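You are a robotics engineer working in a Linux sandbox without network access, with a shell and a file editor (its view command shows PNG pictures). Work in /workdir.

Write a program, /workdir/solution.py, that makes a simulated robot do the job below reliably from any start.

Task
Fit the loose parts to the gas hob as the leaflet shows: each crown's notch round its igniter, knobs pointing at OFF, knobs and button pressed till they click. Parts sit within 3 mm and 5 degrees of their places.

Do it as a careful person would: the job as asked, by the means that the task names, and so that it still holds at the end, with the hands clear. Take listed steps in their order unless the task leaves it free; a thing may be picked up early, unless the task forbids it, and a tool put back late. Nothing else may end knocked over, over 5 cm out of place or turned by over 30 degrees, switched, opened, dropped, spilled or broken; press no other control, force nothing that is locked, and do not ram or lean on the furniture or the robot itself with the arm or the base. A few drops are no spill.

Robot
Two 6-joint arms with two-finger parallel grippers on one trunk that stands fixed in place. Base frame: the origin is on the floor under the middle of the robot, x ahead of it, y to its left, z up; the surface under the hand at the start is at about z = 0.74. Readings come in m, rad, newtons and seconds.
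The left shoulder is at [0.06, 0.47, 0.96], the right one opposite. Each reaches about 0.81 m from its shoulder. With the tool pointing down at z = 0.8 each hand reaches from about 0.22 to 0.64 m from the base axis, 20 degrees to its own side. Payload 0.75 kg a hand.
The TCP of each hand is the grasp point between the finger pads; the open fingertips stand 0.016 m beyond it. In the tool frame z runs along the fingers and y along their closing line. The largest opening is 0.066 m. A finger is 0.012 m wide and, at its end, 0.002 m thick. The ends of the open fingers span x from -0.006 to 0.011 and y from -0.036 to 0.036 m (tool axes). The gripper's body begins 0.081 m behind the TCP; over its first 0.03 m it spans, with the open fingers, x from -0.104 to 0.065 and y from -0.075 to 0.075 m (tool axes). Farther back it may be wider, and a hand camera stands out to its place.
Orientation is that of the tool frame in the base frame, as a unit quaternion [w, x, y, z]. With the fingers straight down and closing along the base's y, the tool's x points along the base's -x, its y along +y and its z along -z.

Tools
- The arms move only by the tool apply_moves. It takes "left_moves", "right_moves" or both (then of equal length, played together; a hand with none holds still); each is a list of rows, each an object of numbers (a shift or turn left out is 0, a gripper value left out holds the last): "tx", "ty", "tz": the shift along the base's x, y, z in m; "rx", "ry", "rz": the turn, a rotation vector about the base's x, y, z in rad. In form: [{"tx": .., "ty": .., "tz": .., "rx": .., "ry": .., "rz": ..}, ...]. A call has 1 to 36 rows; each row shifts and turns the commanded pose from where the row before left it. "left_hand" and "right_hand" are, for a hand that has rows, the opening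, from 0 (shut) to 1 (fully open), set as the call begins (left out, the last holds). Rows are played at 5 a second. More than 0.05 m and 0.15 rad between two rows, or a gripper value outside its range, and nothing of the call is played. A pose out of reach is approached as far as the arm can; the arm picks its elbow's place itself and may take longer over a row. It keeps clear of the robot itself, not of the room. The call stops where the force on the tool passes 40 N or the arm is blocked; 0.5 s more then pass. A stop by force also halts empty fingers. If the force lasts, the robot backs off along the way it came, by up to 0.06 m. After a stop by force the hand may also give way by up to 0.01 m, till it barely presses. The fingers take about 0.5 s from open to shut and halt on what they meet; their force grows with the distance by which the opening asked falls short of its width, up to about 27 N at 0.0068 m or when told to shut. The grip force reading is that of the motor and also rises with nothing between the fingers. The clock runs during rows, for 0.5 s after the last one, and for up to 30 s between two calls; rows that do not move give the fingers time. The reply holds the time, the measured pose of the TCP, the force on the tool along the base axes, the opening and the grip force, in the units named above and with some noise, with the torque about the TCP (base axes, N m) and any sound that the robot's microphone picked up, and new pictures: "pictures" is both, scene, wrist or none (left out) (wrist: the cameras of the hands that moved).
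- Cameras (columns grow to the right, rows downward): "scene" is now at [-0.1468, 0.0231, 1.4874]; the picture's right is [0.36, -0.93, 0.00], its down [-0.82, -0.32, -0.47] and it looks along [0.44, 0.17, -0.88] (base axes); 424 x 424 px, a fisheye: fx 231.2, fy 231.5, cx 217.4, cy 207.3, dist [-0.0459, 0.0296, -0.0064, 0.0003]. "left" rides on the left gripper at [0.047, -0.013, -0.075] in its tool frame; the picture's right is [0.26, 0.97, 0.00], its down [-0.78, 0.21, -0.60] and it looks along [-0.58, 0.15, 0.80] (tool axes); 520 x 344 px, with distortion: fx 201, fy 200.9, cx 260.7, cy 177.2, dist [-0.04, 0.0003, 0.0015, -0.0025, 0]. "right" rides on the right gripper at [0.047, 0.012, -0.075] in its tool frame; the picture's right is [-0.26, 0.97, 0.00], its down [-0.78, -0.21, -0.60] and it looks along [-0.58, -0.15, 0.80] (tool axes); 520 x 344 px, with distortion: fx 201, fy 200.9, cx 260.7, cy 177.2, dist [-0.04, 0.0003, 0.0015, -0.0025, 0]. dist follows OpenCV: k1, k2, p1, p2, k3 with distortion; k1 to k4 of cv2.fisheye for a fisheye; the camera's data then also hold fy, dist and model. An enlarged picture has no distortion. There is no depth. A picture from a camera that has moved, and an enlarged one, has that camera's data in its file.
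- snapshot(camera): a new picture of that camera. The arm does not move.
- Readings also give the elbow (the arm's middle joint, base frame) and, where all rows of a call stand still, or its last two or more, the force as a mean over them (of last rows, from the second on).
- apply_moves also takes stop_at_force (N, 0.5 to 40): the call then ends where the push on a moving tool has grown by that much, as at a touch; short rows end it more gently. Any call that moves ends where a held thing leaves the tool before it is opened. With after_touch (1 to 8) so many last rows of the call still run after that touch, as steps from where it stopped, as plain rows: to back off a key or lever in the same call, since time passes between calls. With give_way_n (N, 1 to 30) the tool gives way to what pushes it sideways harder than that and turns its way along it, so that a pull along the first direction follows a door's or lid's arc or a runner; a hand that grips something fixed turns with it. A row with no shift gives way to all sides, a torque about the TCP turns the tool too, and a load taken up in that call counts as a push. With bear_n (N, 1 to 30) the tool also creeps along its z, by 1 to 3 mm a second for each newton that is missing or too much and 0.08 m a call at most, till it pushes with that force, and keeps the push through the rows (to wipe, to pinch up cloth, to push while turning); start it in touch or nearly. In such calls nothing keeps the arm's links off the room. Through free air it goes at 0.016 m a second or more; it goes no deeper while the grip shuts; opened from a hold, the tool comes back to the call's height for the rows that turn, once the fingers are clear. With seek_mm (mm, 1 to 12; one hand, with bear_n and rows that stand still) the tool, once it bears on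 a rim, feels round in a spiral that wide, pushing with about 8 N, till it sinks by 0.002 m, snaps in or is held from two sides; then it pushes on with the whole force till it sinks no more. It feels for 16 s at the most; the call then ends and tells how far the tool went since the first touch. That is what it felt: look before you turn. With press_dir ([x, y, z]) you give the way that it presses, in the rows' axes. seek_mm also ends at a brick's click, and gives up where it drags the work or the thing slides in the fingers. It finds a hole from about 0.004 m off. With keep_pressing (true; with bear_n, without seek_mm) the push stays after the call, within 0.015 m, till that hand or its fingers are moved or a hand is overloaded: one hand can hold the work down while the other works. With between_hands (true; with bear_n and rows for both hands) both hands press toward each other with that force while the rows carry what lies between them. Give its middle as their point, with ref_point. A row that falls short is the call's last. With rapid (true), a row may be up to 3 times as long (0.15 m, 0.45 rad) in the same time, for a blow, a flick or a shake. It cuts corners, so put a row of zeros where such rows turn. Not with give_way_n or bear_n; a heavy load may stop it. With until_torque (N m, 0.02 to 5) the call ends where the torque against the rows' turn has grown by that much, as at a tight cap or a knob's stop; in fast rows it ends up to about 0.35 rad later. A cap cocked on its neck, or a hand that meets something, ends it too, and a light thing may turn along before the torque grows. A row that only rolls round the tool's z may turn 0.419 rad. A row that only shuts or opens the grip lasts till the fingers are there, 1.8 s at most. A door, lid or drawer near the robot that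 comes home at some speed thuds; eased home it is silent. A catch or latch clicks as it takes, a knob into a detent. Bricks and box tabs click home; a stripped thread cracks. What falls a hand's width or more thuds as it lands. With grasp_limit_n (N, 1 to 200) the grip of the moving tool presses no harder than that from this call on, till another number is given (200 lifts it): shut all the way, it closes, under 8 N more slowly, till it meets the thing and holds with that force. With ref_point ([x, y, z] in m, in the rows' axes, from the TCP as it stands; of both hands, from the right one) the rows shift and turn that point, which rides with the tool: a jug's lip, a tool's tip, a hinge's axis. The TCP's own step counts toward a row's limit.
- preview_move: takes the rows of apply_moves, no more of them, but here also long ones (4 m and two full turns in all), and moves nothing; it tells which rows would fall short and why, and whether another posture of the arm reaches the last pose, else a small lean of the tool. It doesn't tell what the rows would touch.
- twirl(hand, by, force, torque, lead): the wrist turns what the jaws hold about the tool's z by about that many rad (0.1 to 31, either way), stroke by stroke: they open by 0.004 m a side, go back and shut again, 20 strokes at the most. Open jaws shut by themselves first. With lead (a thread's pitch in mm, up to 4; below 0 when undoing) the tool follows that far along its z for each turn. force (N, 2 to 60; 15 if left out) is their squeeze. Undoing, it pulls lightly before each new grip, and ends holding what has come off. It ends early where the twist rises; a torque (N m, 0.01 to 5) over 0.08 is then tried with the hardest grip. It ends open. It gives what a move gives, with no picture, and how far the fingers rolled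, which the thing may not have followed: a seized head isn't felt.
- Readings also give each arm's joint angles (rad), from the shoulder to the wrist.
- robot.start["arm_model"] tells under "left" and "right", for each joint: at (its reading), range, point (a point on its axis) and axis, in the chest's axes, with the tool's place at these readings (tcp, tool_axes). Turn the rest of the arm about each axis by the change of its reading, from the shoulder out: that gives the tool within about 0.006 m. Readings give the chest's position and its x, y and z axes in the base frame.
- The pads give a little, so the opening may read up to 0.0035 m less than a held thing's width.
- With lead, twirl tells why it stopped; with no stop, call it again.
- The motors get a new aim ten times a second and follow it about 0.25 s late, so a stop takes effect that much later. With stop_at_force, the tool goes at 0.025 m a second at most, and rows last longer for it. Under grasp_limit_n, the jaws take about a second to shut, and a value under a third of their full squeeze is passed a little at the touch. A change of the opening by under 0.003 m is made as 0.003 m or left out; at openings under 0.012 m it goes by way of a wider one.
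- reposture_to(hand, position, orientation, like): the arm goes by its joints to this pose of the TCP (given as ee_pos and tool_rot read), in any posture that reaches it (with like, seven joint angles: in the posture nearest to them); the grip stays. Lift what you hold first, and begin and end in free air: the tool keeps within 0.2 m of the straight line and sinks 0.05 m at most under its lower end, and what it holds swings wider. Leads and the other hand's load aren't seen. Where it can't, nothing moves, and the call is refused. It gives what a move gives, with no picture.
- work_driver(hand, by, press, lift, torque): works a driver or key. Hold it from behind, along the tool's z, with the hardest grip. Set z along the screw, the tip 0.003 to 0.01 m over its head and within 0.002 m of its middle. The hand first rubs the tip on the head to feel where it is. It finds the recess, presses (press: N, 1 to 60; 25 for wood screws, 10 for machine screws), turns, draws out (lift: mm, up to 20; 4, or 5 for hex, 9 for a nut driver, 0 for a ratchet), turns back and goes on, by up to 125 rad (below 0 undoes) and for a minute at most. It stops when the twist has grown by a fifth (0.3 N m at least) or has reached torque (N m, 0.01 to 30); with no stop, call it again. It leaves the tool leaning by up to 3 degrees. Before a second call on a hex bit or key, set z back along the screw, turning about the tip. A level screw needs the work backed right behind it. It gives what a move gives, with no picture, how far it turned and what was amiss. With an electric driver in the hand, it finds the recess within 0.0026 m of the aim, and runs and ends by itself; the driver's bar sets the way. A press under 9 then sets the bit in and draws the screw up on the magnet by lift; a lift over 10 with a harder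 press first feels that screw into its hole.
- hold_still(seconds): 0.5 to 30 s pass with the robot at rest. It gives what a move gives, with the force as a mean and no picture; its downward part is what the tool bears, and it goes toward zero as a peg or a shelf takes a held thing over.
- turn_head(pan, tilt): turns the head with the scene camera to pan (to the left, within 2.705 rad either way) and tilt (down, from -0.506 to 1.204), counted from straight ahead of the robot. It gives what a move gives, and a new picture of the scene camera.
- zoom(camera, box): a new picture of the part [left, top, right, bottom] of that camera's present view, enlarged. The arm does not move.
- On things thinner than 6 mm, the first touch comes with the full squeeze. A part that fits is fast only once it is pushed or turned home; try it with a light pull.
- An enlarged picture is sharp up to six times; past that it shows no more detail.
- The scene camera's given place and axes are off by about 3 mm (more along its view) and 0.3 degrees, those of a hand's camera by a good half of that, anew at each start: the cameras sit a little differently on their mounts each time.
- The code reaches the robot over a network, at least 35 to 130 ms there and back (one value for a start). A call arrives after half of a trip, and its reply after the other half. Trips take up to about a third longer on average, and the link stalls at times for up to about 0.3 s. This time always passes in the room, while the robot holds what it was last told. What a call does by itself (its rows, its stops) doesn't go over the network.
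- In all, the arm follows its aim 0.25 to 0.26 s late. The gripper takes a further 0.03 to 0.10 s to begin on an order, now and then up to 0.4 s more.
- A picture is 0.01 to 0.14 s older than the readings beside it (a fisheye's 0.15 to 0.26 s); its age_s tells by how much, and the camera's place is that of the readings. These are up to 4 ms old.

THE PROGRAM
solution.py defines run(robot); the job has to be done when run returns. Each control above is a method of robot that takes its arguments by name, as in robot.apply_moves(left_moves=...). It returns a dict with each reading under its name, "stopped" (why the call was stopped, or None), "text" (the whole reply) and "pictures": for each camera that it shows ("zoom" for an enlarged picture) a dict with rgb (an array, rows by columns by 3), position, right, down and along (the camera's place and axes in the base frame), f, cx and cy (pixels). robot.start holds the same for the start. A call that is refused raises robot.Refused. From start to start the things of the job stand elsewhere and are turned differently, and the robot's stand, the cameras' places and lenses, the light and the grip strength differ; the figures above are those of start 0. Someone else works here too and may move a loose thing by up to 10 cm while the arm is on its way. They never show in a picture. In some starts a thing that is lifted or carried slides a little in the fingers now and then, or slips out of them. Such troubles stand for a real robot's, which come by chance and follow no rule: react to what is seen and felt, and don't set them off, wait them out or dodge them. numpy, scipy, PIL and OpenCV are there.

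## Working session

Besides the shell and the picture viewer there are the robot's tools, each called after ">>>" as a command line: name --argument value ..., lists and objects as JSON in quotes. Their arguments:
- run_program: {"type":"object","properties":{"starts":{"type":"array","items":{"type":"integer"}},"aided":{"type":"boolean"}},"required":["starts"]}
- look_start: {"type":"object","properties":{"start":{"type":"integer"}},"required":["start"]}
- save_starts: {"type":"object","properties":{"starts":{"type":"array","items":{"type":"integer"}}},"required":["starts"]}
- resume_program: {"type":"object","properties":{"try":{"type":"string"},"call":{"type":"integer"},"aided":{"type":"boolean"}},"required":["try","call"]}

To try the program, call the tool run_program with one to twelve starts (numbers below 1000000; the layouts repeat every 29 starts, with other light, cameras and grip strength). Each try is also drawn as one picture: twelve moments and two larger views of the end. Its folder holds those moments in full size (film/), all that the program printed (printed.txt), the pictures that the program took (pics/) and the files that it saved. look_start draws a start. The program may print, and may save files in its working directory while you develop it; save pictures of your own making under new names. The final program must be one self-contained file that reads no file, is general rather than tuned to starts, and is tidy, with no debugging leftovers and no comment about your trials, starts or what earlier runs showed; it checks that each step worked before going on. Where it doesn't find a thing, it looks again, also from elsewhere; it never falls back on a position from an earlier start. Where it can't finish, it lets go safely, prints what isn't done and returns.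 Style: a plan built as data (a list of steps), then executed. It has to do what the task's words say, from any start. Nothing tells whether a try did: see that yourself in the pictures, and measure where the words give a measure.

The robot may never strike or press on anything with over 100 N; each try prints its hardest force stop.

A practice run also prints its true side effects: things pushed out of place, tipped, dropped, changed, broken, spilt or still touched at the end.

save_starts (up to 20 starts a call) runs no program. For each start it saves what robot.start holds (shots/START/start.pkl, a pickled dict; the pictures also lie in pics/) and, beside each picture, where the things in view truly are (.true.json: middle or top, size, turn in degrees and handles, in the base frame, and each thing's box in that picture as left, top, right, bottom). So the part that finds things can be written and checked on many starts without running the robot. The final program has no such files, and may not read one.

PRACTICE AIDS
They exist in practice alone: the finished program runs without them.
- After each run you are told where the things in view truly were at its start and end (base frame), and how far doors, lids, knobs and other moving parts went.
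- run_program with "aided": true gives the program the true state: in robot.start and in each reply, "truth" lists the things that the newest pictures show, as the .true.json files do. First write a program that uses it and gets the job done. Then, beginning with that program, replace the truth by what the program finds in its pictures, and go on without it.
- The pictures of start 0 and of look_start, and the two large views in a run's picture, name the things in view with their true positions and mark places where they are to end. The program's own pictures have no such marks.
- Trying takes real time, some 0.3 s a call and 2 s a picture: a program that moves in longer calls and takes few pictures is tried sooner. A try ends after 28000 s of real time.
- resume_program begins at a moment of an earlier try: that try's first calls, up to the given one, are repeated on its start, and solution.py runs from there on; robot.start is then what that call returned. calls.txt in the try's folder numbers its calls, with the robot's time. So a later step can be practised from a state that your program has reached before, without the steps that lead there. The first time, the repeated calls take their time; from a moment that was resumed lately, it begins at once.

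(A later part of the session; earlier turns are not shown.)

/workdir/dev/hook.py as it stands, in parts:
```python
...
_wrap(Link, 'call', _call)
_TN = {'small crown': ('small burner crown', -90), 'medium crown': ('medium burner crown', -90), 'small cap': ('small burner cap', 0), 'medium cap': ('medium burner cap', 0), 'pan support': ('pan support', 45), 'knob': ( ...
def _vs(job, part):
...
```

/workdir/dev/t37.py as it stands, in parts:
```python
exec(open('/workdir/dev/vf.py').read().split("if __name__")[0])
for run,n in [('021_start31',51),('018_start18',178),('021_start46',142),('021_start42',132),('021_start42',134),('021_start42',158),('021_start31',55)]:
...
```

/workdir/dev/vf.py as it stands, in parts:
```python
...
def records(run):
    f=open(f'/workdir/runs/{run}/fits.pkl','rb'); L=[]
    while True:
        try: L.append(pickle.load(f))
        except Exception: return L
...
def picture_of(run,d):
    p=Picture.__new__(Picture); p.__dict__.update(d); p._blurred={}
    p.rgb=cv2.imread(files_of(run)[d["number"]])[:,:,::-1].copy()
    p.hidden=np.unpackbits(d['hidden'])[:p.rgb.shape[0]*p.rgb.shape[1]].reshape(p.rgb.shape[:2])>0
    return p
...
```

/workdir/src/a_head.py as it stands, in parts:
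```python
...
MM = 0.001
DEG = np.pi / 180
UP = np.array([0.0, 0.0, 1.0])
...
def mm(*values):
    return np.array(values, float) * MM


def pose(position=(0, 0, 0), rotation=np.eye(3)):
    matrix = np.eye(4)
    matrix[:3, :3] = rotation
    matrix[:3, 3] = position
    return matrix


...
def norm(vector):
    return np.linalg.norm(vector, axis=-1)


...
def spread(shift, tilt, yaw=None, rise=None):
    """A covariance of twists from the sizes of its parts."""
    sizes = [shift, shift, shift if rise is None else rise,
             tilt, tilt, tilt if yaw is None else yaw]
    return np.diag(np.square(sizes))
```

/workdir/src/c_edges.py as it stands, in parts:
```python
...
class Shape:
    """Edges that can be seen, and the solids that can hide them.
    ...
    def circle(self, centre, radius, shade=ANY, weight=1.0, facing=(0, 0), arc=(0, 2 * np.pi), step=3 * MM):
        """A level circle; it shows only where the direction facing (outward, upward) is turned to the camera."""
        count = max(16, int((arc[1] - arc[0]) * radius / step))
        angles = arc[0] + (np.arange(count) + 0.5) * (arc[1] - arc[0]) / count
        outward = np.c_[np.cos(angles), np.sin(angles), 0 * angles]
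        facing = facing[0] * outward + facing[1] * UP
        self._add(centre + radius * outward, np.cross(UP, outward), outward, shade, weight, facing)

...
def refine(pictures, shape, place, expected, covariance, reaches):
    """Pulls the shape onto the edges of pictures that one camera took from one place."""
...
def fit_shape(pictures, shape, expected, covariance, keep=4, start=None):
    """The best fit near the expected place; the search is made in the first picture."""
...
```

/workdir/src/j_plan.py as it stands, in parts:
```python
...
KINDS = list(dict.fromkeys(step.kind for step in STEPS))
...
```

>>> run_program --starts '[0,1,2,3,4,5,6,7]' --aided true

```text
start 0: the program ran to its end; ended at 1585 s after 935 calls; force stops 0; side effects: gh knob2 on the floor; picture: runs/025_start0/film.png
truly, at the start (base frame, m): medium burner crown middle [0.565, -0.045, 0.751], turned -83.0 degrees; medium burner cap middle [0.379, -0.324, 0.746], turned -61.0 degrees; pan support middle [0.342, 0.635, 0.763], turned -93.0 degrees; medium burner crown middle [0.296, -0.009, 0.751], turned -101.0 degrees; medium burner cap middle [0.594, -0.14, 0.746], turned -74.0 degrees; pan support middle [0.513, 0.645, 0.763], turned -98.0 degrees; small burner crown middle [0.455, -0.009, 0.751], turned -142.0 degrees; small burner cap middle [0.358, -0.126, 0.746], turned -170.0 degrees; pan support middle [0.456, 0.842, 0.763], turned 156.0 degrees; hob knob middle [0.274, -0.134, 0.752], turned -26.0 degrees; hob knob middle [0.331, -0.204, 0.752], turned 177.0 degrees; hob knob middle [0.524, -0.334, 0.752], turned 150.0 degrees; spark button cap middle [0.475, -0.154, 0.748], turned 39.0 degrees; gas hob middle [0.44, 0.3, 0.773], turned -90.0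 degrees
truly, at the end (base frame, m): medium burner crown middle [0.528, 0.165, 0.798], turned -90.0 degrees; medium burner cap middle [0.527, 0.445, 0.81], turned -47.0 degrees; pan support middle [0.477, 0.328, 0.825], turned -92.0 degrees; medium burner crown middle [0.528, 0.445, 0.798], turned -90.0 degrees; medium burner cap middle [0.355, 0.065, 0.792], turned 11.0 degrees; pan support middle [0.352, 0.359, 0.809], turned 180.0 degrees; small burner crown middle [0.447, 0.047, 0.769], turned -158.0 degrees; small burner cap middle [0.358, -0.126, 0.746], turned -170.0 degrees; pan support middle [0.528, 0.444, 0.809], turned 89.0 degrees; hob knob middle [0.302, 0.105, 0.801], turned -89.0 degrees; hob knob middle [0.399, -0.097, 0.752], turned -126.0 degrees; spark button cap middle [0.385, 0.105, 0.797], turned 165.0 degrees; gas hob middle [0.44, 0.3, 0.773], turned -90.0 degrees
Not done: front crown (no small crown was found)
Not done: front cap (not seen to be right)
Not done: rear right cap (no flips in this test)
Not done: rear right pan support (no pan support was found)
Not done: middle knob (no hand can get at the toppled knob)
Not done: left knob (no hand can get at the toppled knob)

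start 1: the program ran to its end; ended at 1337 s after 745 calls; force stops 0; side effects: none; picture: runs/025_start1/film.png
truly, at the start (base frame, m): medium burner crown middle [0.521, -0.085, 0.751], turned -103.0 degrees; medium burner cap middle [0.446, -0.358, 0.746], turned -8.0 degrees; pan support middle [0.33, 0.611, 0.763], turned -71.0 degrees; medium burner crown middle [0.303, -0.095, 0.751], turned -159.0 degrees; medium burner cap middle [0.57, -0.255, 0.746], turned -98.0 degrees; pan support middle [0.603, 0.611, 0.763], turned -128.0 degrees; small burner crown middle [0.41, -0.093, 0.751], turned -89.0 degrees; small burner cap middle [0.661, -0.302, 0.746], turned 70.0 degrees; pan support middle [0.423, 0.816, 0.763], turned 93.0 degrees; hob knob middle [0.293, -0.192, 0.752], turned -31.0 degrees; hob knob middle [0.404, -0.175, 0.752], turned 64.0 degrees; hob knob middle [0.485, -0.17, 0.752], turned 91.0 degrees; spark button cap middle [0.363, -0.227, 0.748], turned 14.0 degrees; gas hob middle [0.44, 0.25, 0.773], turned -90.0 degrees
truly, at the end (base frame, m): medium burner crown middle [0.528, 0.395, 0.798], turned -90.0 degrees; medium burner cap middle [0.306, -0.017, 0.746], turned 5.0 degrees; pan support middle [0.316, 0.443, 0.806], turned -126.0 degrees; medium burner crown middle [0.38, -0.054, 0.76], turned 159.0 degrees; medium burner cap middle [0.528, 0.394, 0.81], turned 7.0 degrees; pan support middle [0.351, 0.326, 0.825], turned -176.0 degrees; small burner crown middle [0.371, -0.108, 0.751], turned 109.0 degrees; small burner cap middle [0.661, -0.302, 0.746], turned 70.0 degrees; pan support middle [0.528, 0.395, 0.809], turned -90.0 degrees; hob knob middle [0.318, -0.078, 0.757], turned -107.0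 degrees; hob knob middle [0.361, 0.014, 0.758], turned -173.0 degrees; hob knob middle [0.302, 0.055, 0.801], turned -90.0 degrees; spark button cap middle [0.333, -0.135, 0.749], turned -131.0 degrees; gas hob middle [0.44, 0.25, 0.773], turned -90.0 degrees
Not done: front crown (no flips in this test)
Not done: rear right crown (no medium crown was found)
Not done: front cap (not seen to be right)
Not done: rear right cap (not seen to be right)
Not done: front pan support (the pan support isn't where it was)
Not done: rear right pan support (no pan support was found)
Not done: right knob (the knob isn't where it was)
Not done: middle knob (no hand can get at the toppled knob)
Not done: left knob (no hand can get at the toppled knob)
Not done: spark button (no hand can get at the toppled spark button)

start 2: the program ran to its end; ended at 2139 s after 1197 calls; force stops 0; side effects: none; picture: runs/025_start2/film.png
truly, at the start (base frame, m): medium burner crown middle [0.517, 0.073, 0.751], turned 71.0 degrees; medium burner cap middle [0.682, -0.108, 0.746], turned -143.0 degrees; pan support middle [0.345, 0.773, 0.763], turned -96.0 degrees; medium burner crown middle [0.31, 0.054, 0.751], turned -150.0 degrees; medium burner cap middle [0.541, -0.077, 0.746], turned -131.0 degrees; pan support middle [0.582, 0.757, 0.763], turned -71.0 degrees; small burner crown middle [0.408, 0.032, 0.751], turned -92.0 degrees; small burner cap middle [0.422, -0.164, 0.746], turned 1.0 degrees; pan support middle [0.423, 0.948, 0.763], turned 179.0 degrees; hob knob middle [0.278, -0.118, 0.752], turned 172.0 degrees; hob knob middle [0.423, -0.231, 0.752], turned -169.0 degrees; hob knob middle [0.386, -0.071, 0.752], turned -7.0 degrees; spark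 button cap middle [0.29, -0.211, 0.748], turned -165.0 degrees; gas hob middle [0.44, 0.4, 0.773], turned -90.0 degrees
truly, at the end (base frame, m): medium burner crown middle [0.527, 0.265, 0.798], turned -90.0 degrees; medium burner cap middle [0.234, 0.052, 0.75], turned -71.0 degrees; pan support middle [0.353, 0.461, 0.809], turned -180.0 degrees; medium burner crown middle [0.528, 0.545, 0.798], turned -90.0 degrees; medium burner cap middle [0.527, 0.545, 0.81], turned 26.0 degrees; pan support middle [0.571, 0.62, 0.799], turned -96.0 degrees; small burner crown middle [0.289, 0.052, 0.751], turned -9.0 degrees; small burner cap middle [0.422, -0.164, 0.746], turned 1.0 degrees; pan support middle [0.529, 0.545, 0.809], turned -180.0 degrees; hob knob middle [0.302, 0.26, 0.801], turned -92.0 degrees; hob knob middle [0.302, 0.205, 0.801], turned -89.0 degrees; hob knob middle [0.386, 0.156, 0.757], turned 170.0 degrees; spark button cap middle [0.385, 0.205, 0.797], turned 146.0 degrees; gas hob middle [0.44, 0.4, 0.773], turned -90.0 degrees
Not done: front crown (no hand can get at the small crown)
Not done: front cap (not seen to be right)
Not done: rear right cap (no flips in this test)
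Not done: rear right pan support (no pan support was found)
Not done: right knob (the knob isn't where it was)
Not done: left knob (no hand can get at the toppled knob)

start 3: the program ran to its end; ended at 2116 s after 1358 calls; force stops 0; side effects: none; picture: runs/025_start3/film.png
truly, at the start (base frame, m): medium burner crown middle [0.592, 0.098, 0.751], turned 164.0 degrees; medium burner cap middle [0.404, -0.025, 0.746], turned -2.0 degrees; pan support middle [0.341, 0.758, 0.763], turned -91.0 degrees; medium burner crown middle [0.287, 0.088, 0.751], turned -146.0 degrees; medium burner cap middle [0.573, -0.08, 0.746], turned -176.0 degrees; pan support middle [0.627, 0.753, 0.763], turned -113.0 degrees; small burner crown middle [0.489, 0.066, 0.751], turned -95.0 degrees; small burner cap middle [0.324, -0.022, 0.746], turned -75.0 degrees; pan support middle [0.45, 0.979, 0.763], turned -172.0 degrees; hob knob middle [0.296, -0.131, 0.752], turned 44.0 degrees; hob knob middle [0.402, -0.131, 0.752], turned -125.0 degrees; hob knob middle [0.487, -0.017, 0.752], turned -145.0 degrees; spark button cap middle [0.52, -0.183, 0.748], turned 50.0 degrees; gas hob middle [0.44, 0.4, 0.773], turned -90.0 degrees; gas hob leaflet middle [0.765, 0.283, 0.873], turned -89.0 degrees
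truly, at the end (base frame, m): medium burner crown middle [0.528, 0.265, 0.798], turned -84.0 degrees; medium burner cap middle [0.528, 0.545, 0.81], turned 14.0 degrees; pan support middle [0.353, 0.46, 0.809], turned -90.0 degrees; medium burner crown middle [0.527, 0.545, 0.798], turned -91.0 degrees; medium burner cap middle [0.396, 0.15, 0.77], turned -29.0 degrees; pan support middle [0.605, 0.542, 0.811], turned -138.0 degrees; small burner crown middle [0.352, 0.459, 0.798], turned -90.0 degrees; small burner cap middle [0.352, 0.46, 0.81], turned -119.0 degrees; pan support middle [0.529, 0.545, 0.809], turned 90.0 degrees; hob knob middle [0.302, 0.205, 0.801], turned -91.0 degrees; hob knob middle [0.302, 0.26, 0.801], turned -89.0 degrees; hob knob middle [0.275, 0.158, 0.76], turned -175.0 degrees; spark button cap middle [0.385, 0.205, 0.798], turned -125.0 degrees; gas hob middle [0.44, 0.4, 0.773], turned -90.0 degrees
Not done: rear right cap (no flips in this test)
Not done: rear right pan support (no pan support was found)
Not done: left knob (no knob was found)
Not done: spark button (the spark button isn't where it was)

start 4: the program ran to its end; ended at 1118 s after 661 calls; force stops 0; side effects: none; picture: runs/025_start4/film.png
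truly, at the start (base frame, m): medium burner crown middle [0.697, -0.176, 0.751], turned 15.0 degrees; medium burner cap middle [0.559, -0.311, 0.746], turned -43.0 degrees; pan support middle [0.387, 0.503, 0.763], turned -93.0 degrees; medium burner crown middle [0.456, -0.187, 0.751], turned -168.0 degrees; medium burner cap middle [0.701, -0.3, 0.746], turned -12.0 degrees; pan support middle [0.608, 0.503, 0.763], turned -113.0 degrees; small burner crown middle [0.556, -0.161, 0.751], turned -169.0 degrees; small burner cap middle [0.39, -0.455, 0.746], turned -4.0 degrees; pan support middle [0.57, 0.712, 0.763], turned -91.0 degrees; hob knob middle [0.358, -0.327, 0.752], turned -172.0 degrees; hob knob middle [0.367, -0.192, 0.752], turned -126.0 degrees; hob knob middle [0.468, -0.295, 0.752], turned -138.0 degrees; spark button cap middle [0.632, -0.403, 0.748], turned -131.0 degrees; gas hob middle [0.49, 0.15, 0.773], turned -90.0 degrees
truly, at the end (base frame, m): 
Not done: front crown (no flips in this test)
Not done: rear left crown (no flips in this test)
Not done: rear right crown (no flips in this test)
Not done: front cap (not seen to be right)
Not done: rear left cap (not seen to be right)
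Not done: rear right cap (not seen to be right)
Not done: rear right pan support (no pan support was found)
Not done: left knob (no knob was found)

start 5: the program ran to its end; ended at 1267 s after 842 calls; force stops 0; side effects: none; picture: runs/025_start5/film.png
truly, at the start (base frame, m): medium burner crown middle [0.592, 0.087, 0.751], turned -56.0 degrees; medium burner cap middle [0.419, -0.02, 0.746], turned -178.0 degrees; pan support middle [0.348, 0.756, 0.763], turned -88.0 degrees; medium burner crown middle [0.312, 0.091, 0.751], turned 48.0 degrees; medium burner cap middle [0.569, -0.124, 0.746], turned 92.0 degrees; pan support middle [0.542, 0.785, 0.763], turned -126.0 degrees; small burner crown middle [0.446, 0.065, 0.751], turned -74.0 degrees; small burner cap middle [0.479, -0.238, 0.746], turned 145.0 degrees; pan support middle [0.421, 1.001, 0.763], turned 119.0 degrees; hob knob middle [0.283, -0.131, 0.752], turned -130.0 degrees; hob knob middle [0.313, -0.201, 0.752], turned 104.0 degrees; hob knob middle [0.444, -0.16, 0.752], turned -81.0 degrees; spark button cap middle [0.313, -0.015, 0.748], turned 180.0 degrees; gas hob middle [0.44, 0.4, 0.773], turned -90.0 degrees
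truly, at the end (base frame, m): medium burner crown middle [0.577, 0.062, 0.751], turned 44.0 degrees; medium burner cap middle [0.487, 0.092, 0.746], turned -123.0 degrees; pan support middle [0.529, 0.544, 0.809], turned -180.0 degrees; medium burner crown middle [0.527, 0.545, 0.798], turned -90.0 degrees; medium burner cap middle [0.569, -0.124, 0.746], turned 92.0 degrees; pan support middle [0.353, 0.461, 0.809], turned -180.0 degrees; small burner crown middle [0.432, 0.048, 0.751], turned 54.0 degrees; small burner cap middle [0.479, -0.238, 0.746], turned 145.0 degrees; pan support middle [0.528, 0.264, 0.809], turned 0.0 degrees; hob knob middle [0.302, 0.26, 0.801], turned -91.0 degrees; hob knob middle [0.302, 0.205, 0.801], turned -92.0 degrees; spark button cap middle [0.385, 0.205, 0.798], turned 4.0 degrees; gas hob middle [0.44, 0.4, 0.773], turned -90.0 degrees
Not done: front crown (no flips in this test)
Not done: rear right crown (no flips in this test)
Not done: front cap (not seen to be right)
Not done: rear left cap (no flips in this test)
Not done: rear right cap (not seen to be right)
Not done: middle knob (the knob isn't where it was)
Not done: left knob (no hand can get at the toppled knob)
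Not done: spark button (the spark button isn't where it was)

start 6: the program ran to its end; ended at 2034 s after 1286 calls; force stops 3, the hardest at 46 N; side effects: none; picture: runs/025_start6/film.png
truly, at the start (base frame, m): medium burner crown middle [0.67, 0.136, 0.751], turned -46.0 degrees; medium burner cap middle [0.587, -0.127, 0.746], turned 65.0 degrees; pan support middle [0.291, 0.744, 0.763], turned -94.0 degrees; medium burner crown middle [0.302, 0.067, 0.751], turned -2.0 degrees; medium burner cap middle [0.411, -0.053, 0.746], turned 10.0 degrees; pan support middle [0.541, 0.766, 0.763], turned -97.0 degrees; small burner crown middle [0.435, 0.073, 0.751], turned -152.0 degrees; small burner cap middle [0.234, -0.099, 0.746], turned 123.0 degrees; pan support middle [0.349, 0.915, 0.763], turned 174.0 degrees; hob knob middle [0.409, -0.196, 0.752], turned 30.0 degrees; hob knob middle [0.263, -0.008, 0.752], turned -90.0 degrees; hob knob middle [0.564, 0.016, 0.752], turned 128.0 degrees; spark button cap middle [0.25, -0.16, 0.748], turned 23.0 degrees; gas hob middle [0.39, 0.4, 0.773], turned -90.0 degrees
truly, at the end (base frame, m): medium burner crown middle [0.478, 0.265, 0.798], turned -90.0 degrees; medium burner cap middle [0.478, 0.265, 0.81], turned -111.0 degrees; pan support middle [0.479, 0.546, 0.809], turned 0.0 degrees; medium burner crown middle [0.479, 0.545, 0.798], turned -90.0 degrees; medium burner cap middle [0.401, -0.056, 0.746], turned 12.0 degrees; pan support middle [0.302, 0.46, 0.809], turned 180.0 degrees; small burner crown middle [0.303, 0.459, 0.805], turned -64.0 degrees; small burner cap middle [0.311, 0.155, 0.746], turned -18.0 degrees; pan support middle [0.556, 0.544,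 0.809], turned -136.0 degrees; hob knob middle [0.252, 0.26, 0.801], turned -92.0 degrees; hob knob middle [0.252, 0.205, 0.801], turned -88.0 degrees; hob knob middle [0.252, 0.315, 0.802], turned -90.0 degrees; spark button cap middle [0.335, 0.205, 0.797], turned -57.0 degrees; gas hob middle [0.39, 0.4, 0.773], turned -90.0 degrees
Not done: front cap (no flips in this test)
Not done: rear left cap (no flips in this test)
Not done: rear right pan support (no pan support was found)
Not done: middle knob (the knob isn't where it was)
Not done: left knob (the knob isn't where it was)

start 7: the program ran to its end; ended at 2693 s after 1429 calls; force stops 0; side effects: none; picture: runs/025_start7/film.png
truly, at the start (base frame, m): medium burner crown middle [0.612, -0.088, 0.751], turned 161.0 degrees; medium burner cap middle [0.487, -0.209, 0.746], turned 95.0 degrees; pan support middle [0.386, 0.594, 0.763], turned -92.0 degrees; medium burner crown middle [0.324, -0.083, 0.751], turned 105.0 degrees; medium burner cap middle [0.336, -0.265, 0.746], turned 77.0 degrees; small burner crown middle [0.447, -0.061, 0.751], turned -87.0 degrees; small burner cap middle [0.542, -0.343, 0.746], turned -10.0 degrees; pan support middle [0.428, 0.803, 0.763], turned -8.0 degrees; hob knob middle [0.389, -0.18, 0.752], turned 157.0 degrees; hob knob middle [0.415, -0.255, 0.752], turned -120.0 degrees; hob knob middle [0.394, -0.383, 0.752], turned 36.0 degrees; spark button cap middle [0.593, -0.285, 0.748], turned -87.0 degrees; gas hob middle [0.49, 0.25, 0.773], turned -90.0 degrees
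truly, at the end (base frame, m): medium burner crown middle [0.39, -0.099, 0.751], turned 37.0 degrees; medium burner cap middle [0.579, 0.394, 0.81], turned -106.0 degrees; pan support middle [0.403, 0.309, 0.809], turned -180.0 degrees; medium burner crown middle [0.578, 0.394, 0.798], turned -90.0 degrees; medium burner cap middle [0.336, -0.265, 0.746], turned 77.0 degrees; pan support middle [0.654, 0.396, 0.811], turned -136.0 degrees; small burner crown middle [0.402, 0.31, 0.798], turned -90.0 degrees; small burner cap middle [0.403, 0.31, 0.81], turned -175.0 degrees; pan support middle [0.579, 0.394, 0.809], turned 90.0 degrees; hob knob middle [0.36, -0.034, 0.758], turned -28.0 degrees; hob knob middle [0.43, 0.269, 0.804], turned -100.0 degrees; hob knob middle [0.352, 0.055, 0.801], turned -91.0 degrees; spark button cap middle [0.435, 0.055, 0.797], turned 109.0 degrees
Not done: rear right crown (no flips in this test)
Not done: rear right cap (not seen to be right)
Not done: rear right pan support (no pan support was found)
Not done: middle knob (the part slipped out of the fingers)
Not done: left knob (the part slipped out of the fingers)
```

```bash
cd /workdir && cat > dev/camp.py <<'E'
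import sys, glob, re, collections, numpy as np
HALF = np.array([184.6, 239.6])
rows = []
for f in sorted(glob.glob(f'/workdir/runs/{sys.argv[1]}*/log.txt')):
    cur = None
    for l in open(f):
        m = re.match(r'\s*(\d+)\s+DROPPING (\w+) (.*) \[(.*)\]', l)
        if m: cur = dict(run=f.split('/')[-2], call=int(m[1]), zone=m[2], kind=m[3], at=np.array(m[4].split(), float), land=None, adopt=None); rows.append(cur); continue
        if not cur: continue
        m = re.match(r'\s*(\d+)\s+LANDED .* \[(.*)\] tilt (\d+)', l)
        if m: cur['land'] = np.array(m[2].split(), float); cur['tilt'] = int(m[3])
        m = re.match(r"\s*(\d+)\s+ADOPT \d+ sightings -> \[\('(.*?)', '\[(.*?)\]", l)
        if m and not cur['adopt']: cur['adopt'] = (m[2], np.array(m[3].split(), float), int(m[1]))
        if ' END ' in l: cur = None
S = collections.defaultdict(collections.Counter)
for r in rows:
    k = r['kind'].split()[-1]
    if r['land'] is None: o = 'unseen'
    else:
        t = r['tilt']; d = np.max(np.abs(r['land'][:2]) - HALF)
        o = 'flat' if t < 6 else 'lean' if t < 75 else 'side' if t < 115 else 'over'
        if k in ('knob', 'button') and r['land'][2] < 30 and d < 22: o += '@edge'
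        if k in ('knob', 'button') and r['land'][0] < -215: o += '@front'
    ok = r['adopt'] is not None and r['land'] is not None and np.linalg.norm(r['adopt'][1][:2] - r['land'][:2]) < 25 and (('toppled' in r['adopt'][0]) == (r['tilt'] > 75))
    S[k, r['zone']][o + ('' if ok else '!')] += 1
    if len(sys.argv) > 2 and not ok: print(r['run'], r['call'], r['zone'], r['kind'], r['at'][:3].round(), '->', r['land'], r.get('tilt'), r['adopt'] and (r['adopt'][0], r['adopt'][1].round().tolist()))
for k in sorted(S): print(k, dict(S[k]))
E
python3 dev/camp.py 025 v
```

```text
025_start0 50 edge small crown [  10. -259.   28.] -> [   7. -253.   29.] 66 None
025_start0 389 edge medium cap [ -82. -235.   38.] -> [ -85. -235.   52.] 0 ('toppled medium cap', [-86.0, -234.0, 0.0, 0.0, 0.0, -0.0])
025_start0 598 plate pan support [36. 28. 71.] -> [37. 28. 85.] 19 None
025_start0 643 edge knob [-122. -234.   43.] -> None None ('toppled knob', [-242.0, -200.0, -47.0, 2.0, 23.0, -1.0])
025_start0 669 plate knob [-142. -220.   35.] -> None None ('knob', [-139.0, -226.0, 0.0, 0.0, 0.0, 14.0])
025_start0 769 edge knob [-160. -265.   38.] -> None None ('toppled knob', [-242.0, -238.0, -46.0, 25.0, 23.0, -5.0])
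025_start0 823 edge spark button [ -84. -241.   40.] -> None None ('spark button', [-80.0, -243.0, 14.0, 0.0, 0.0, 0.0])
025_start0 848 plate spark button [ -61. -211.   47.] -> None None ('toppled spark button', [-23.0, -175.0, 0.0, 0.0, 0.0, 178.0])
025_start1 100 edge medium crown [ -83. -244.   46.] -> [ -75. -314.   22.] 156 None
025_start1 286 edge medium cap [-129. -260.   39.] -> [-130. -260.   23.] 49 ('toppled medium crown', [-65.0, -307.0, -36.0, -16.0, 0.0, -0.0])
025_start1 423 plate pan support [-102.  188.   84.] -> [-95. 184.  74.] 5 ('toppled medium cap', [-88.0, 60.0, 8.0, -1.0, 1.0, 0.0])
025_start1 528 edge pan support [-11. 265.  24.] -> [-122.  193.   66.] 4 ('pan support', [3.0, 262.0, -18.0, -26.0, -11.0, -44.0])
025_start1 614 edge knob [-121. -246.   30.] -> [ -79. -236.   18.] 84 ('toppled knob', [-242.0, -201.0, -46.0, 0.0, 0.0, 0.0])
025_start1 650 plate knob [-110. -218.   42.] -> [ -79. -236.   18.] 84 ('knob', [-108.0, -228.0, 0.0, 0.0, 0.0, -22.0])
025_start2 90 edge small crown [-130. -258.   46.] -> [-134. -305.   23.] 136 ('small crown', [-213.0, -125.0, -20.0, 17.0, -74.0, -22.0])
025_start2 127 edge medium crown [ -86. -234.   41.] -> None None ('medium crown', [-82.0, -236.0, 0.0, 0.0, 0.0, 131.0])
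025_start2 215 edge medium crown [  52. -279.   27.] -> None None ('medium crown', [40.0, -320.0, -46.0, 0.0, 0.0, -0.0])
025_start2 248 plate medium crown [  32. -156.   52.] -> None None ('medium crown', [23.0, -152.0, 6.0, -5.0, -16.0, 86.0])
025_start2 315 table medium cap [  58. -469.   -9.] -> None None ('medium cap', [60.0, -472.0, -46.0, 0.0, 0.0, -0.0])
025_start2 372 plate medium cap [  4. -31.  43.] -> None None ('medium cap', [4.0, -30.0, -1.0, 1.0, -1.0, -0.0])
025_start2 629 edge pan support [148. 253.  71.] -> [131. 220.  59.] 41 None
025_start3 538 edge medium cap [ -44. -261.   30.] -> [ -44. -250.   30.] 75 ('toppled medium cap', [95.0, -129.0, 1.0, -1.0, -0.0, -0.0])
025_start3 774 plate pan support [118. 138.  83.] -> [165. 142.  71.] 23 None
025_start3 1130 edge knob [-136. -251.   53.] -> [-165. -242.   20.] 51 None
025_start4 49 table small crown [  61. -291.   21.] -> None None ('toppled small crown', [108.0, -264.0, -46.0, 0.0, 0.0, 0.0])
025_start4 74 edge medium crown [ -40. -241.   34.] -> None None ('toppled medium crown', [-37.0, -328.0, -46.0, 0.0, 0.0, -0.0])
025_start4 102 edge medium crown [  51. -246.   24.] -> None None ('toppled medium crown', [47.0, -352.0, -46.0, 0.0, 0.0, 0.0])
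025_start4 146 edge pan support [ 86. 295.  33.] -> None None ('pan support', [92.0, 271.0, -18.0, -21.0, 2.0, 12.0])
025_start4 169 plate pan support [-117.  175.   32.] -> None None ('pan support', [-104.0, 174.0, 0.0, 0.0, 0.0, -16.0])
025_start4 222 edge pan support [ 91. 312.  70.] -> None None None
025_start4 269 plate pan support [ 81. 212.  39.] -> None None ('pan support', [84.0, 213.0, 2.0, -14.0, 2.0, -18.0])
025_start4 323 edge knob [-115. -251.   40.] -> None None None
025_start4 432 edge knob [-126. -234.   43.] -> None None ('toppled knob', [-78.0, -295.0, -46.0, 7.0, 4.0, -125.0])
025_start4 595 edge spark button [ -34. -231.   42.] -> None None ('spark button', [-36.0, -233.0, 0.0, 0.0, 0.0, -0.0])
025_start5 158 edge medium crown [ 124. -246.   34.] -> [ 137. -338.   11.] 180 ('toppled medium crown', [89.0, -134.0, 5.0, -1.0, -3.0, -0.0])
025_start5 432 edge knob [-136. -266.   45.] -> [ -45. -242.   18.] 99 ('toppled knob', [-242.0, -232.0, -45.0, -1.0, 7.0, 0.0])
025_start5 568 edge knob [-160. -268.   39.] -> [ -45. -242.   18.] 99 ('knob', [-160.0, -256.0, -46.0, 0.0, 0.0, -54.0])
025_start5 586 plate knob [-108. -196.   51.] -> [ -45. -242.   18.] 99 ('toppled knob', [-32.0, -151.0, 0.0, -0.0, -0.0, -158.0])
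025_start6 375 table medium cap [   9. -443.  -11.] -> [  11. -456.    6.] 0 ('toppled medium cap', [6.0, -456.0, -46.0, 0.0, 0.0, 0.0])
025_start6 529 plate pan support [-71. 220.  82.] -> [-60. 228.  69.] 0 None
025_start7 736 plate pan support [135. 156.  93.] -> [164. 147.  71.] 23 None
025_start7 1038 plate knob [-136. -145.   58.] -> None None None
025_start7 1254 edge knob [-167. -260.   47.] -> None None None
('button', 'edge') {'unseen!': 2, 'side': 2, 'over': 2, 'flat': 1}
('button', 'plate') {'unseen!': 1, 'side': 1, 'flat': 1}
('button', 'table') {'side': 1, 'flat': 1}
('cap', 'edge') {'flat!': 1, 'lean!': 1, 'flat': 4, 'side!': 1, 'over': 2}
('cap', 'plate') {'unseen!': 1, 'flat': 3, 'lean': 1}
('cap', 'table') {'flat': 1, 'unseen!': 1, 'flat!': 1}
('crown', 'edge') {'lean!': 1, 'lean': 2, 'over': 3, 'over!': 3, 'unseen!': 4, 'flat': 7}
('crown', 'plate') {'flat': 8, 'unseen!': 1, 'lean': 1}
('crown', 'table') {'flat': 4, 'unseen!': 1}
('knob', 'edge') {'unseen!': 5, 'side@edge!': 3, 'side@edge': 1, 'side': 5, 'flat': 2, 'lean@edge!': 1, 'over': 1}
('knob', 'plate') {'unseen!': 2, 'side@edge!': 2, 'side': 4, 'flat': 2}
('knob', 'table') {'side': 1, 'flat': 3}
('support', 'edge') {'lean': 12, 'flat': 2, 'flat!': 1, 'lean!': 1, 'unseen!': 2}
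('support', 'plate') {'flat': 4, 'lean!': 3, 'flat!': 2, 'lean': 3, 'unseen!': 2}
('support', 'table') {'flat': 3}
```

```bash
cd /workdir && for x in "0 643 680" "1 614 650" "5 432 470" "5 158 190" "3 538 570" "1 423 450" "6 375 400"; do set -- $x; awk -v a=$2 -v b=$3 '$1>=a && $1<=b' runs/025_start$1/log.txt | grep -E "MEASURE toppled.* True|ADOPT.*\(" | head -2 | sed -E 's/ +/ /g' | cut -c1-170; done
```

```text
 652 MEASURE toppled knob True True OnSide at [-234.8 -200.1 755.0] yaw -0.5 tilt 22.8
 652 ADOPT 1 sightings -> [('toppled knob', '[-241.7 -199.6 -47.1 1.6 22.7 -0.7]')]
 621 MEASURE toppled knob True True OnSide at [-241.6 -201.2 758.0] yaw 0.1 tilt 0.0 TRUE [-79.0 -236.0 758.0] yaw -83 tilt 84 ERR [-162.6 34.8 0.0] 83.1
 621 ADOPT 3 sightings -> [('toppled knob', '[-241.6 -201.2 -45.5 0.0 0.0 0.3]')]
 438 MEASURE toppled knob True True OnSide at [-239.6 -232.1 758.0] yaw -0.1 tilt 7.0 TRUE [-45.0 -242.0 758.0] yaw -155 tilt 99 ERR [-194.6 9.9 -0.0] 154.9
 438 ADOPT 1 sightings -> [('toppled knob', '[-241.8 -232.5 -45.4 -1.3 6.9 0.1]')]
 165 MEASURE toppled medium crown True True Upturned at [88.4 -134.1 801.7] yaw -0.3 tilt 3.0 TRUE [137.0 -338.0 751.0] yaw -46 tilt 180 ERR [-48.6 203.9 50.7] 0.0
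 165 ADOPT 1 sightings -> [('toppled medium crown', '[89.0 -134.3 4.7 -0.7 -2.9 -0.1]')]
 544 MEASURE toppled medium cap False True Upturned at [94.5 -130.3 791.7] yaw -0.2 tilt 0.1 TRUE [-44.0 -250.0 770.0] yaw -29 tilt 75 ERR [138.5 119.7 21.7] 0.0
 546 MEASURE toppled medium cap False True Upturned at [94.5 -130.3 791.7] yaw -0.2 tilt 0.1 TRUE [-44.0 -250.0 770.0] yaw -29 tilt 75 ERR [138.5 119.7 21.7] 0.0
 432 MEASURE toppled medium cap True True Upturned at [-87.4 60.1 800.0] yaw -0.2 tilt 1.7 TRUE [88.0 144.0 810.0] yaw 7 tilt 0 ERR [-175.4 -83.9 -10.0] 0.0
 432 ADOPT 1 sightings -> [('toppled medium cap', '[-87.5 60.0 8.5 -1.4 1.0 0.0]')]
 381 MEASURE toppled medium cap True True Upturned at [6.1 -456.5 746.0] yaw -0.0 tilt 0.0 TRUE [11.0 -456.0 746.0] yaw 12 tilt 0 ERR [-4.9 -0.5 0.0] 0.0
 381 ADOPT 2 sightings -> [('toppled medium cap', '[6.1 -456.5 -45.5 0.0 0.0 0.0]')]
```

```bash
cd /workdir && python3 dev/vf.py x0.8 025_start0 652:-1 025_start1 621:-1 025_start5 438:-1 025_start6 381:-1 025_start1 432:-1 025_start2 $(awk '$1>=90 && $1<=126' runs/025_start2/log.txt | grep "MEASURE.* True" | head -1 | awk '{print $1}'):-1
```

```text
(no output)
```

View /workdir/view/a.png

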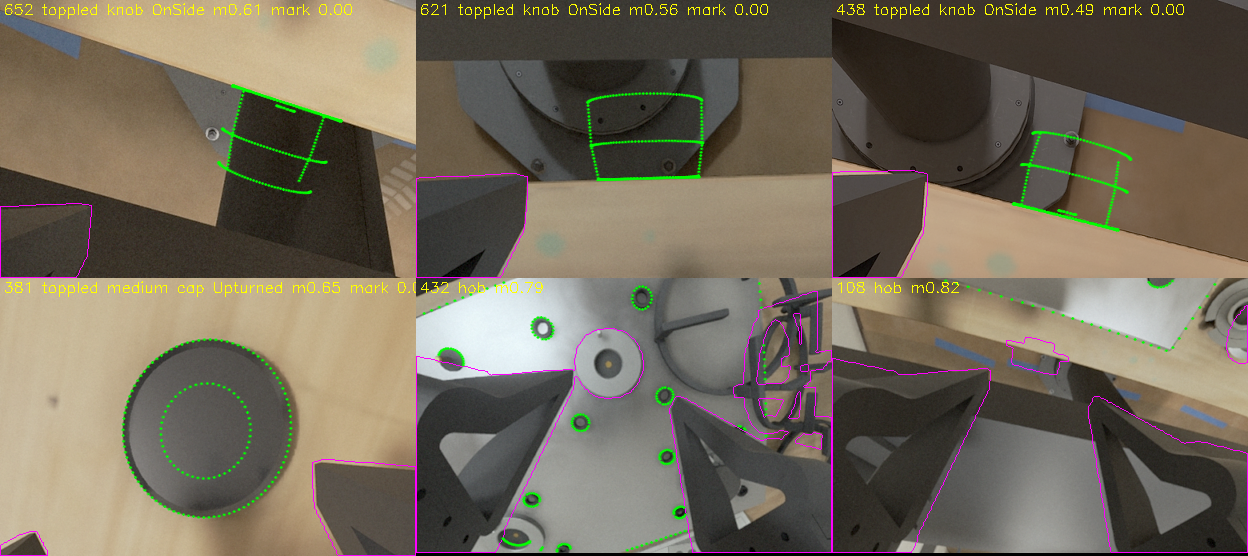

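```bash
cd /workdir && nproc && cat > dev/t40.py <<'E'
__name__='x'; exec(open('/workdir/dev/vf.py').read())
from multiprocessing import Pool
TN={'small cap':'small burner cap','medium cap':'medium burner cap','small crown':'small burner crown','medium crown':'medium burner crown'}
def job(run):
    out=[]; R=records(run); seen=set()
    log=open(f'/workdir/runs/{run}/log.txt').read()
    held={int(l.split()[0]) for l in log.split('\n') if ' HELD ' in l}
    for r in R:
        name=r['shape'].replace('toppled ','').replace(' Upturned','')
        if name not in TN or 'spot' in r['note'] or 'capped' in r['note'] or r['matched']<0.42: continue
        n=r['pics'][0]['number']
        if (n,name) in seen or n in held or n+1 in held or r['pics'][0]['focal'][0]<300: continue
        seen.add((n,name))
        p=picture_of(run,r['pics'][0]); pos=(p.camera@r['place'])[:3,3]
        T=[t for t in r['truth'] if t['name']==TN[name] and norm(np.array(t['centre'])[:2]-pos[:2])<0.03]
        tilt=T[0]['tilt'] if T else -1
        kind=[k for k in KINDS if k.name==name][0]; up=kind.toppled[0]
        was_up='Upturned' in r['shape']
        d=4*MM if 'cap' in name else 0
        p_up=r['place'] if was_up else r['place']@pose(d*UP); p_ok=r['place']@pose(-d*UP) if was_up else r['place']
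        cov=spread(2*MM,2*DEG)
        f_up=fit_shape([p],up.outline,p_up,cov,4); f_ok=fit_shape([p],kind.outline,p_ok,cov,4)
        s=Shape(); s.circle(mm(0,0,12 if 'cap' in name else 23),kind.radius-(15 if 'cap' in name else 16.5)*MM,step=1.5*MM)
        a=refine([p],s,f_up.place,f_up.place,spread(0.7*MM,1*DEG),(6,4,3,2)).matched
        out.append((run,n,name,tilt,f_ok.matched,f_up.matched,a))
    return out
runs=[f.split('/')[-2] for f in sorted(glob.glob('/workdir/runs/02[1245]*/fits.pkl'))]
with Pool(8) as P: O=sum(P.map(job,runs,1),[])
pickle.dump(O,open('/tmp/o40.pkl','wb'))
for k in ('cap','crown'):
  for lab,f in (('upright',lambda t:0<=t<80),('over',lambda t:t>100),('none',lambda t:t<0)):
    A=np.array([o[4:] for o in O if k in o[2] and f(o[3])])
    if len(A): print(k,lab,len(A)); print(np.percentile(np.c_[A,A[:,1]-A[:,0]],[0,1,10,50,90,99,100],axis=0).T.round(2))
E
time python3 dev/t40.py
```

```text
2Traceback (most recent call last):
  File "/workdir/dev/t40.py", line 28, in <module>
    with Pool(8) as P: O=sum(P.map(job,runs,1),[])
                             ~~~~~^^^^^^^^^^^^
    return self._map_async(func, iterable, mapstar, chunksize).get()
           ~~~~~~~~~~~~~~~~~~~~~~~~~~~~~~~~~~~~~~~~~~~~~~~~~~~~~~~^^
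    raise self._value
    put(task)
    ~~~^^^^^^
    self._send_bytes(_ForkingPickler.dumps(obj))
                     ~~~~~~~~~~~~~~~~~~~~~^^^^^
    cls(buf, protocol).dump(obj)
    ~~~~~~~~~~~~~~~~~~~~~~~^^^^^
_pickle.PicklingError: Can't pickle <function job at 0x7f4255b977e0>: import of module 'x' failed

real	0m0.839s
user	0m0.728s
sys	0m0.130s
```

```bash
cd /workdir && sed -i '1a __name__="__main__"; cv2.setNumThreads(1)' dev/t40.py && sed -i 's/Pool(8)/Pool(2)/' dev/t40.py && time OMP_NUM_THREADS=1 OPENBLAS_NUM_THREADS=1 python3 dev/t40.py
```

```text
cap upright 571
[[ 0.43  0.47  0.78  0.86  0.92  0.95  0.99]
 [ 0.3   0.4   0.51  0.6   0.68  0.72  0.75]
 [ 0.    0.    0.01  0.07  0.2   0.3   0.35]
 [-0.43 -0.38 -0.33 -0.26 -0.18 -0.08 -0.03]]
cap over 35
[[0.57 0.59 0.63 0.64 0.66 0.66 0.66]
 [0.69 0.71 0.77 0.79 0.82 0.85 0.86]
 [0.48 0.5  0.61 0.67 0.74 0.78 0.78]
 [0.11 0.11 0.11 0.16 0.18 0.21 0.22]]
cap none 17
[[ 0.43  0.45  0.59  0.86  0.92  0.95  0.95]
 [ 0.49  0.49  0.51  0.58  0.65  0.69  0.7 ]
 [ 0.    0.    0.    0.07  0.16  0.2   0.21]
 [-0.41 -0.41 -0.36 -0.26  0.01  0.07  0.08]]
crown upright 661
[[ 0.42  0.48  0.61  0.77  0.86  0.89  0.91]
 [ 0.19  0.22  0.25  0.32  0.54  0.78  0.92]
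 [ 0.    0.    0.    0.1   0.21  0.25  0.27]
 [-0.66 -0.62 -0.56 -0.46 -0.08  0.19  0.45]]
crown over 29
[[0.24 0.25 0.31 0.39 0.47 0.47 0.47]
 [0.49 0.49 0.57 0.68 0.79 0.86 0.87]
 [0.43 0.43 0.46 0.75 0.86 0.87 0.87]
 [0.07 0.08 0.15 0.23 0.52 0.53 0.53]]
crown none 43
[[ 0.22  0.24  0.53  0.76  0.82  0.83  0.83]
 [ 0.22  0.23  0.26  0.3   0.51  0.77  0.78]
 [ 0.    0.    0.    0.17  0.23  0.93  0.99]
 [-0.59 -0.58 -0.52 -0.47 -0.05  0.47  0.47]]
real	3m59.751s
user	5m47.326s
sys	0m9.942s
```

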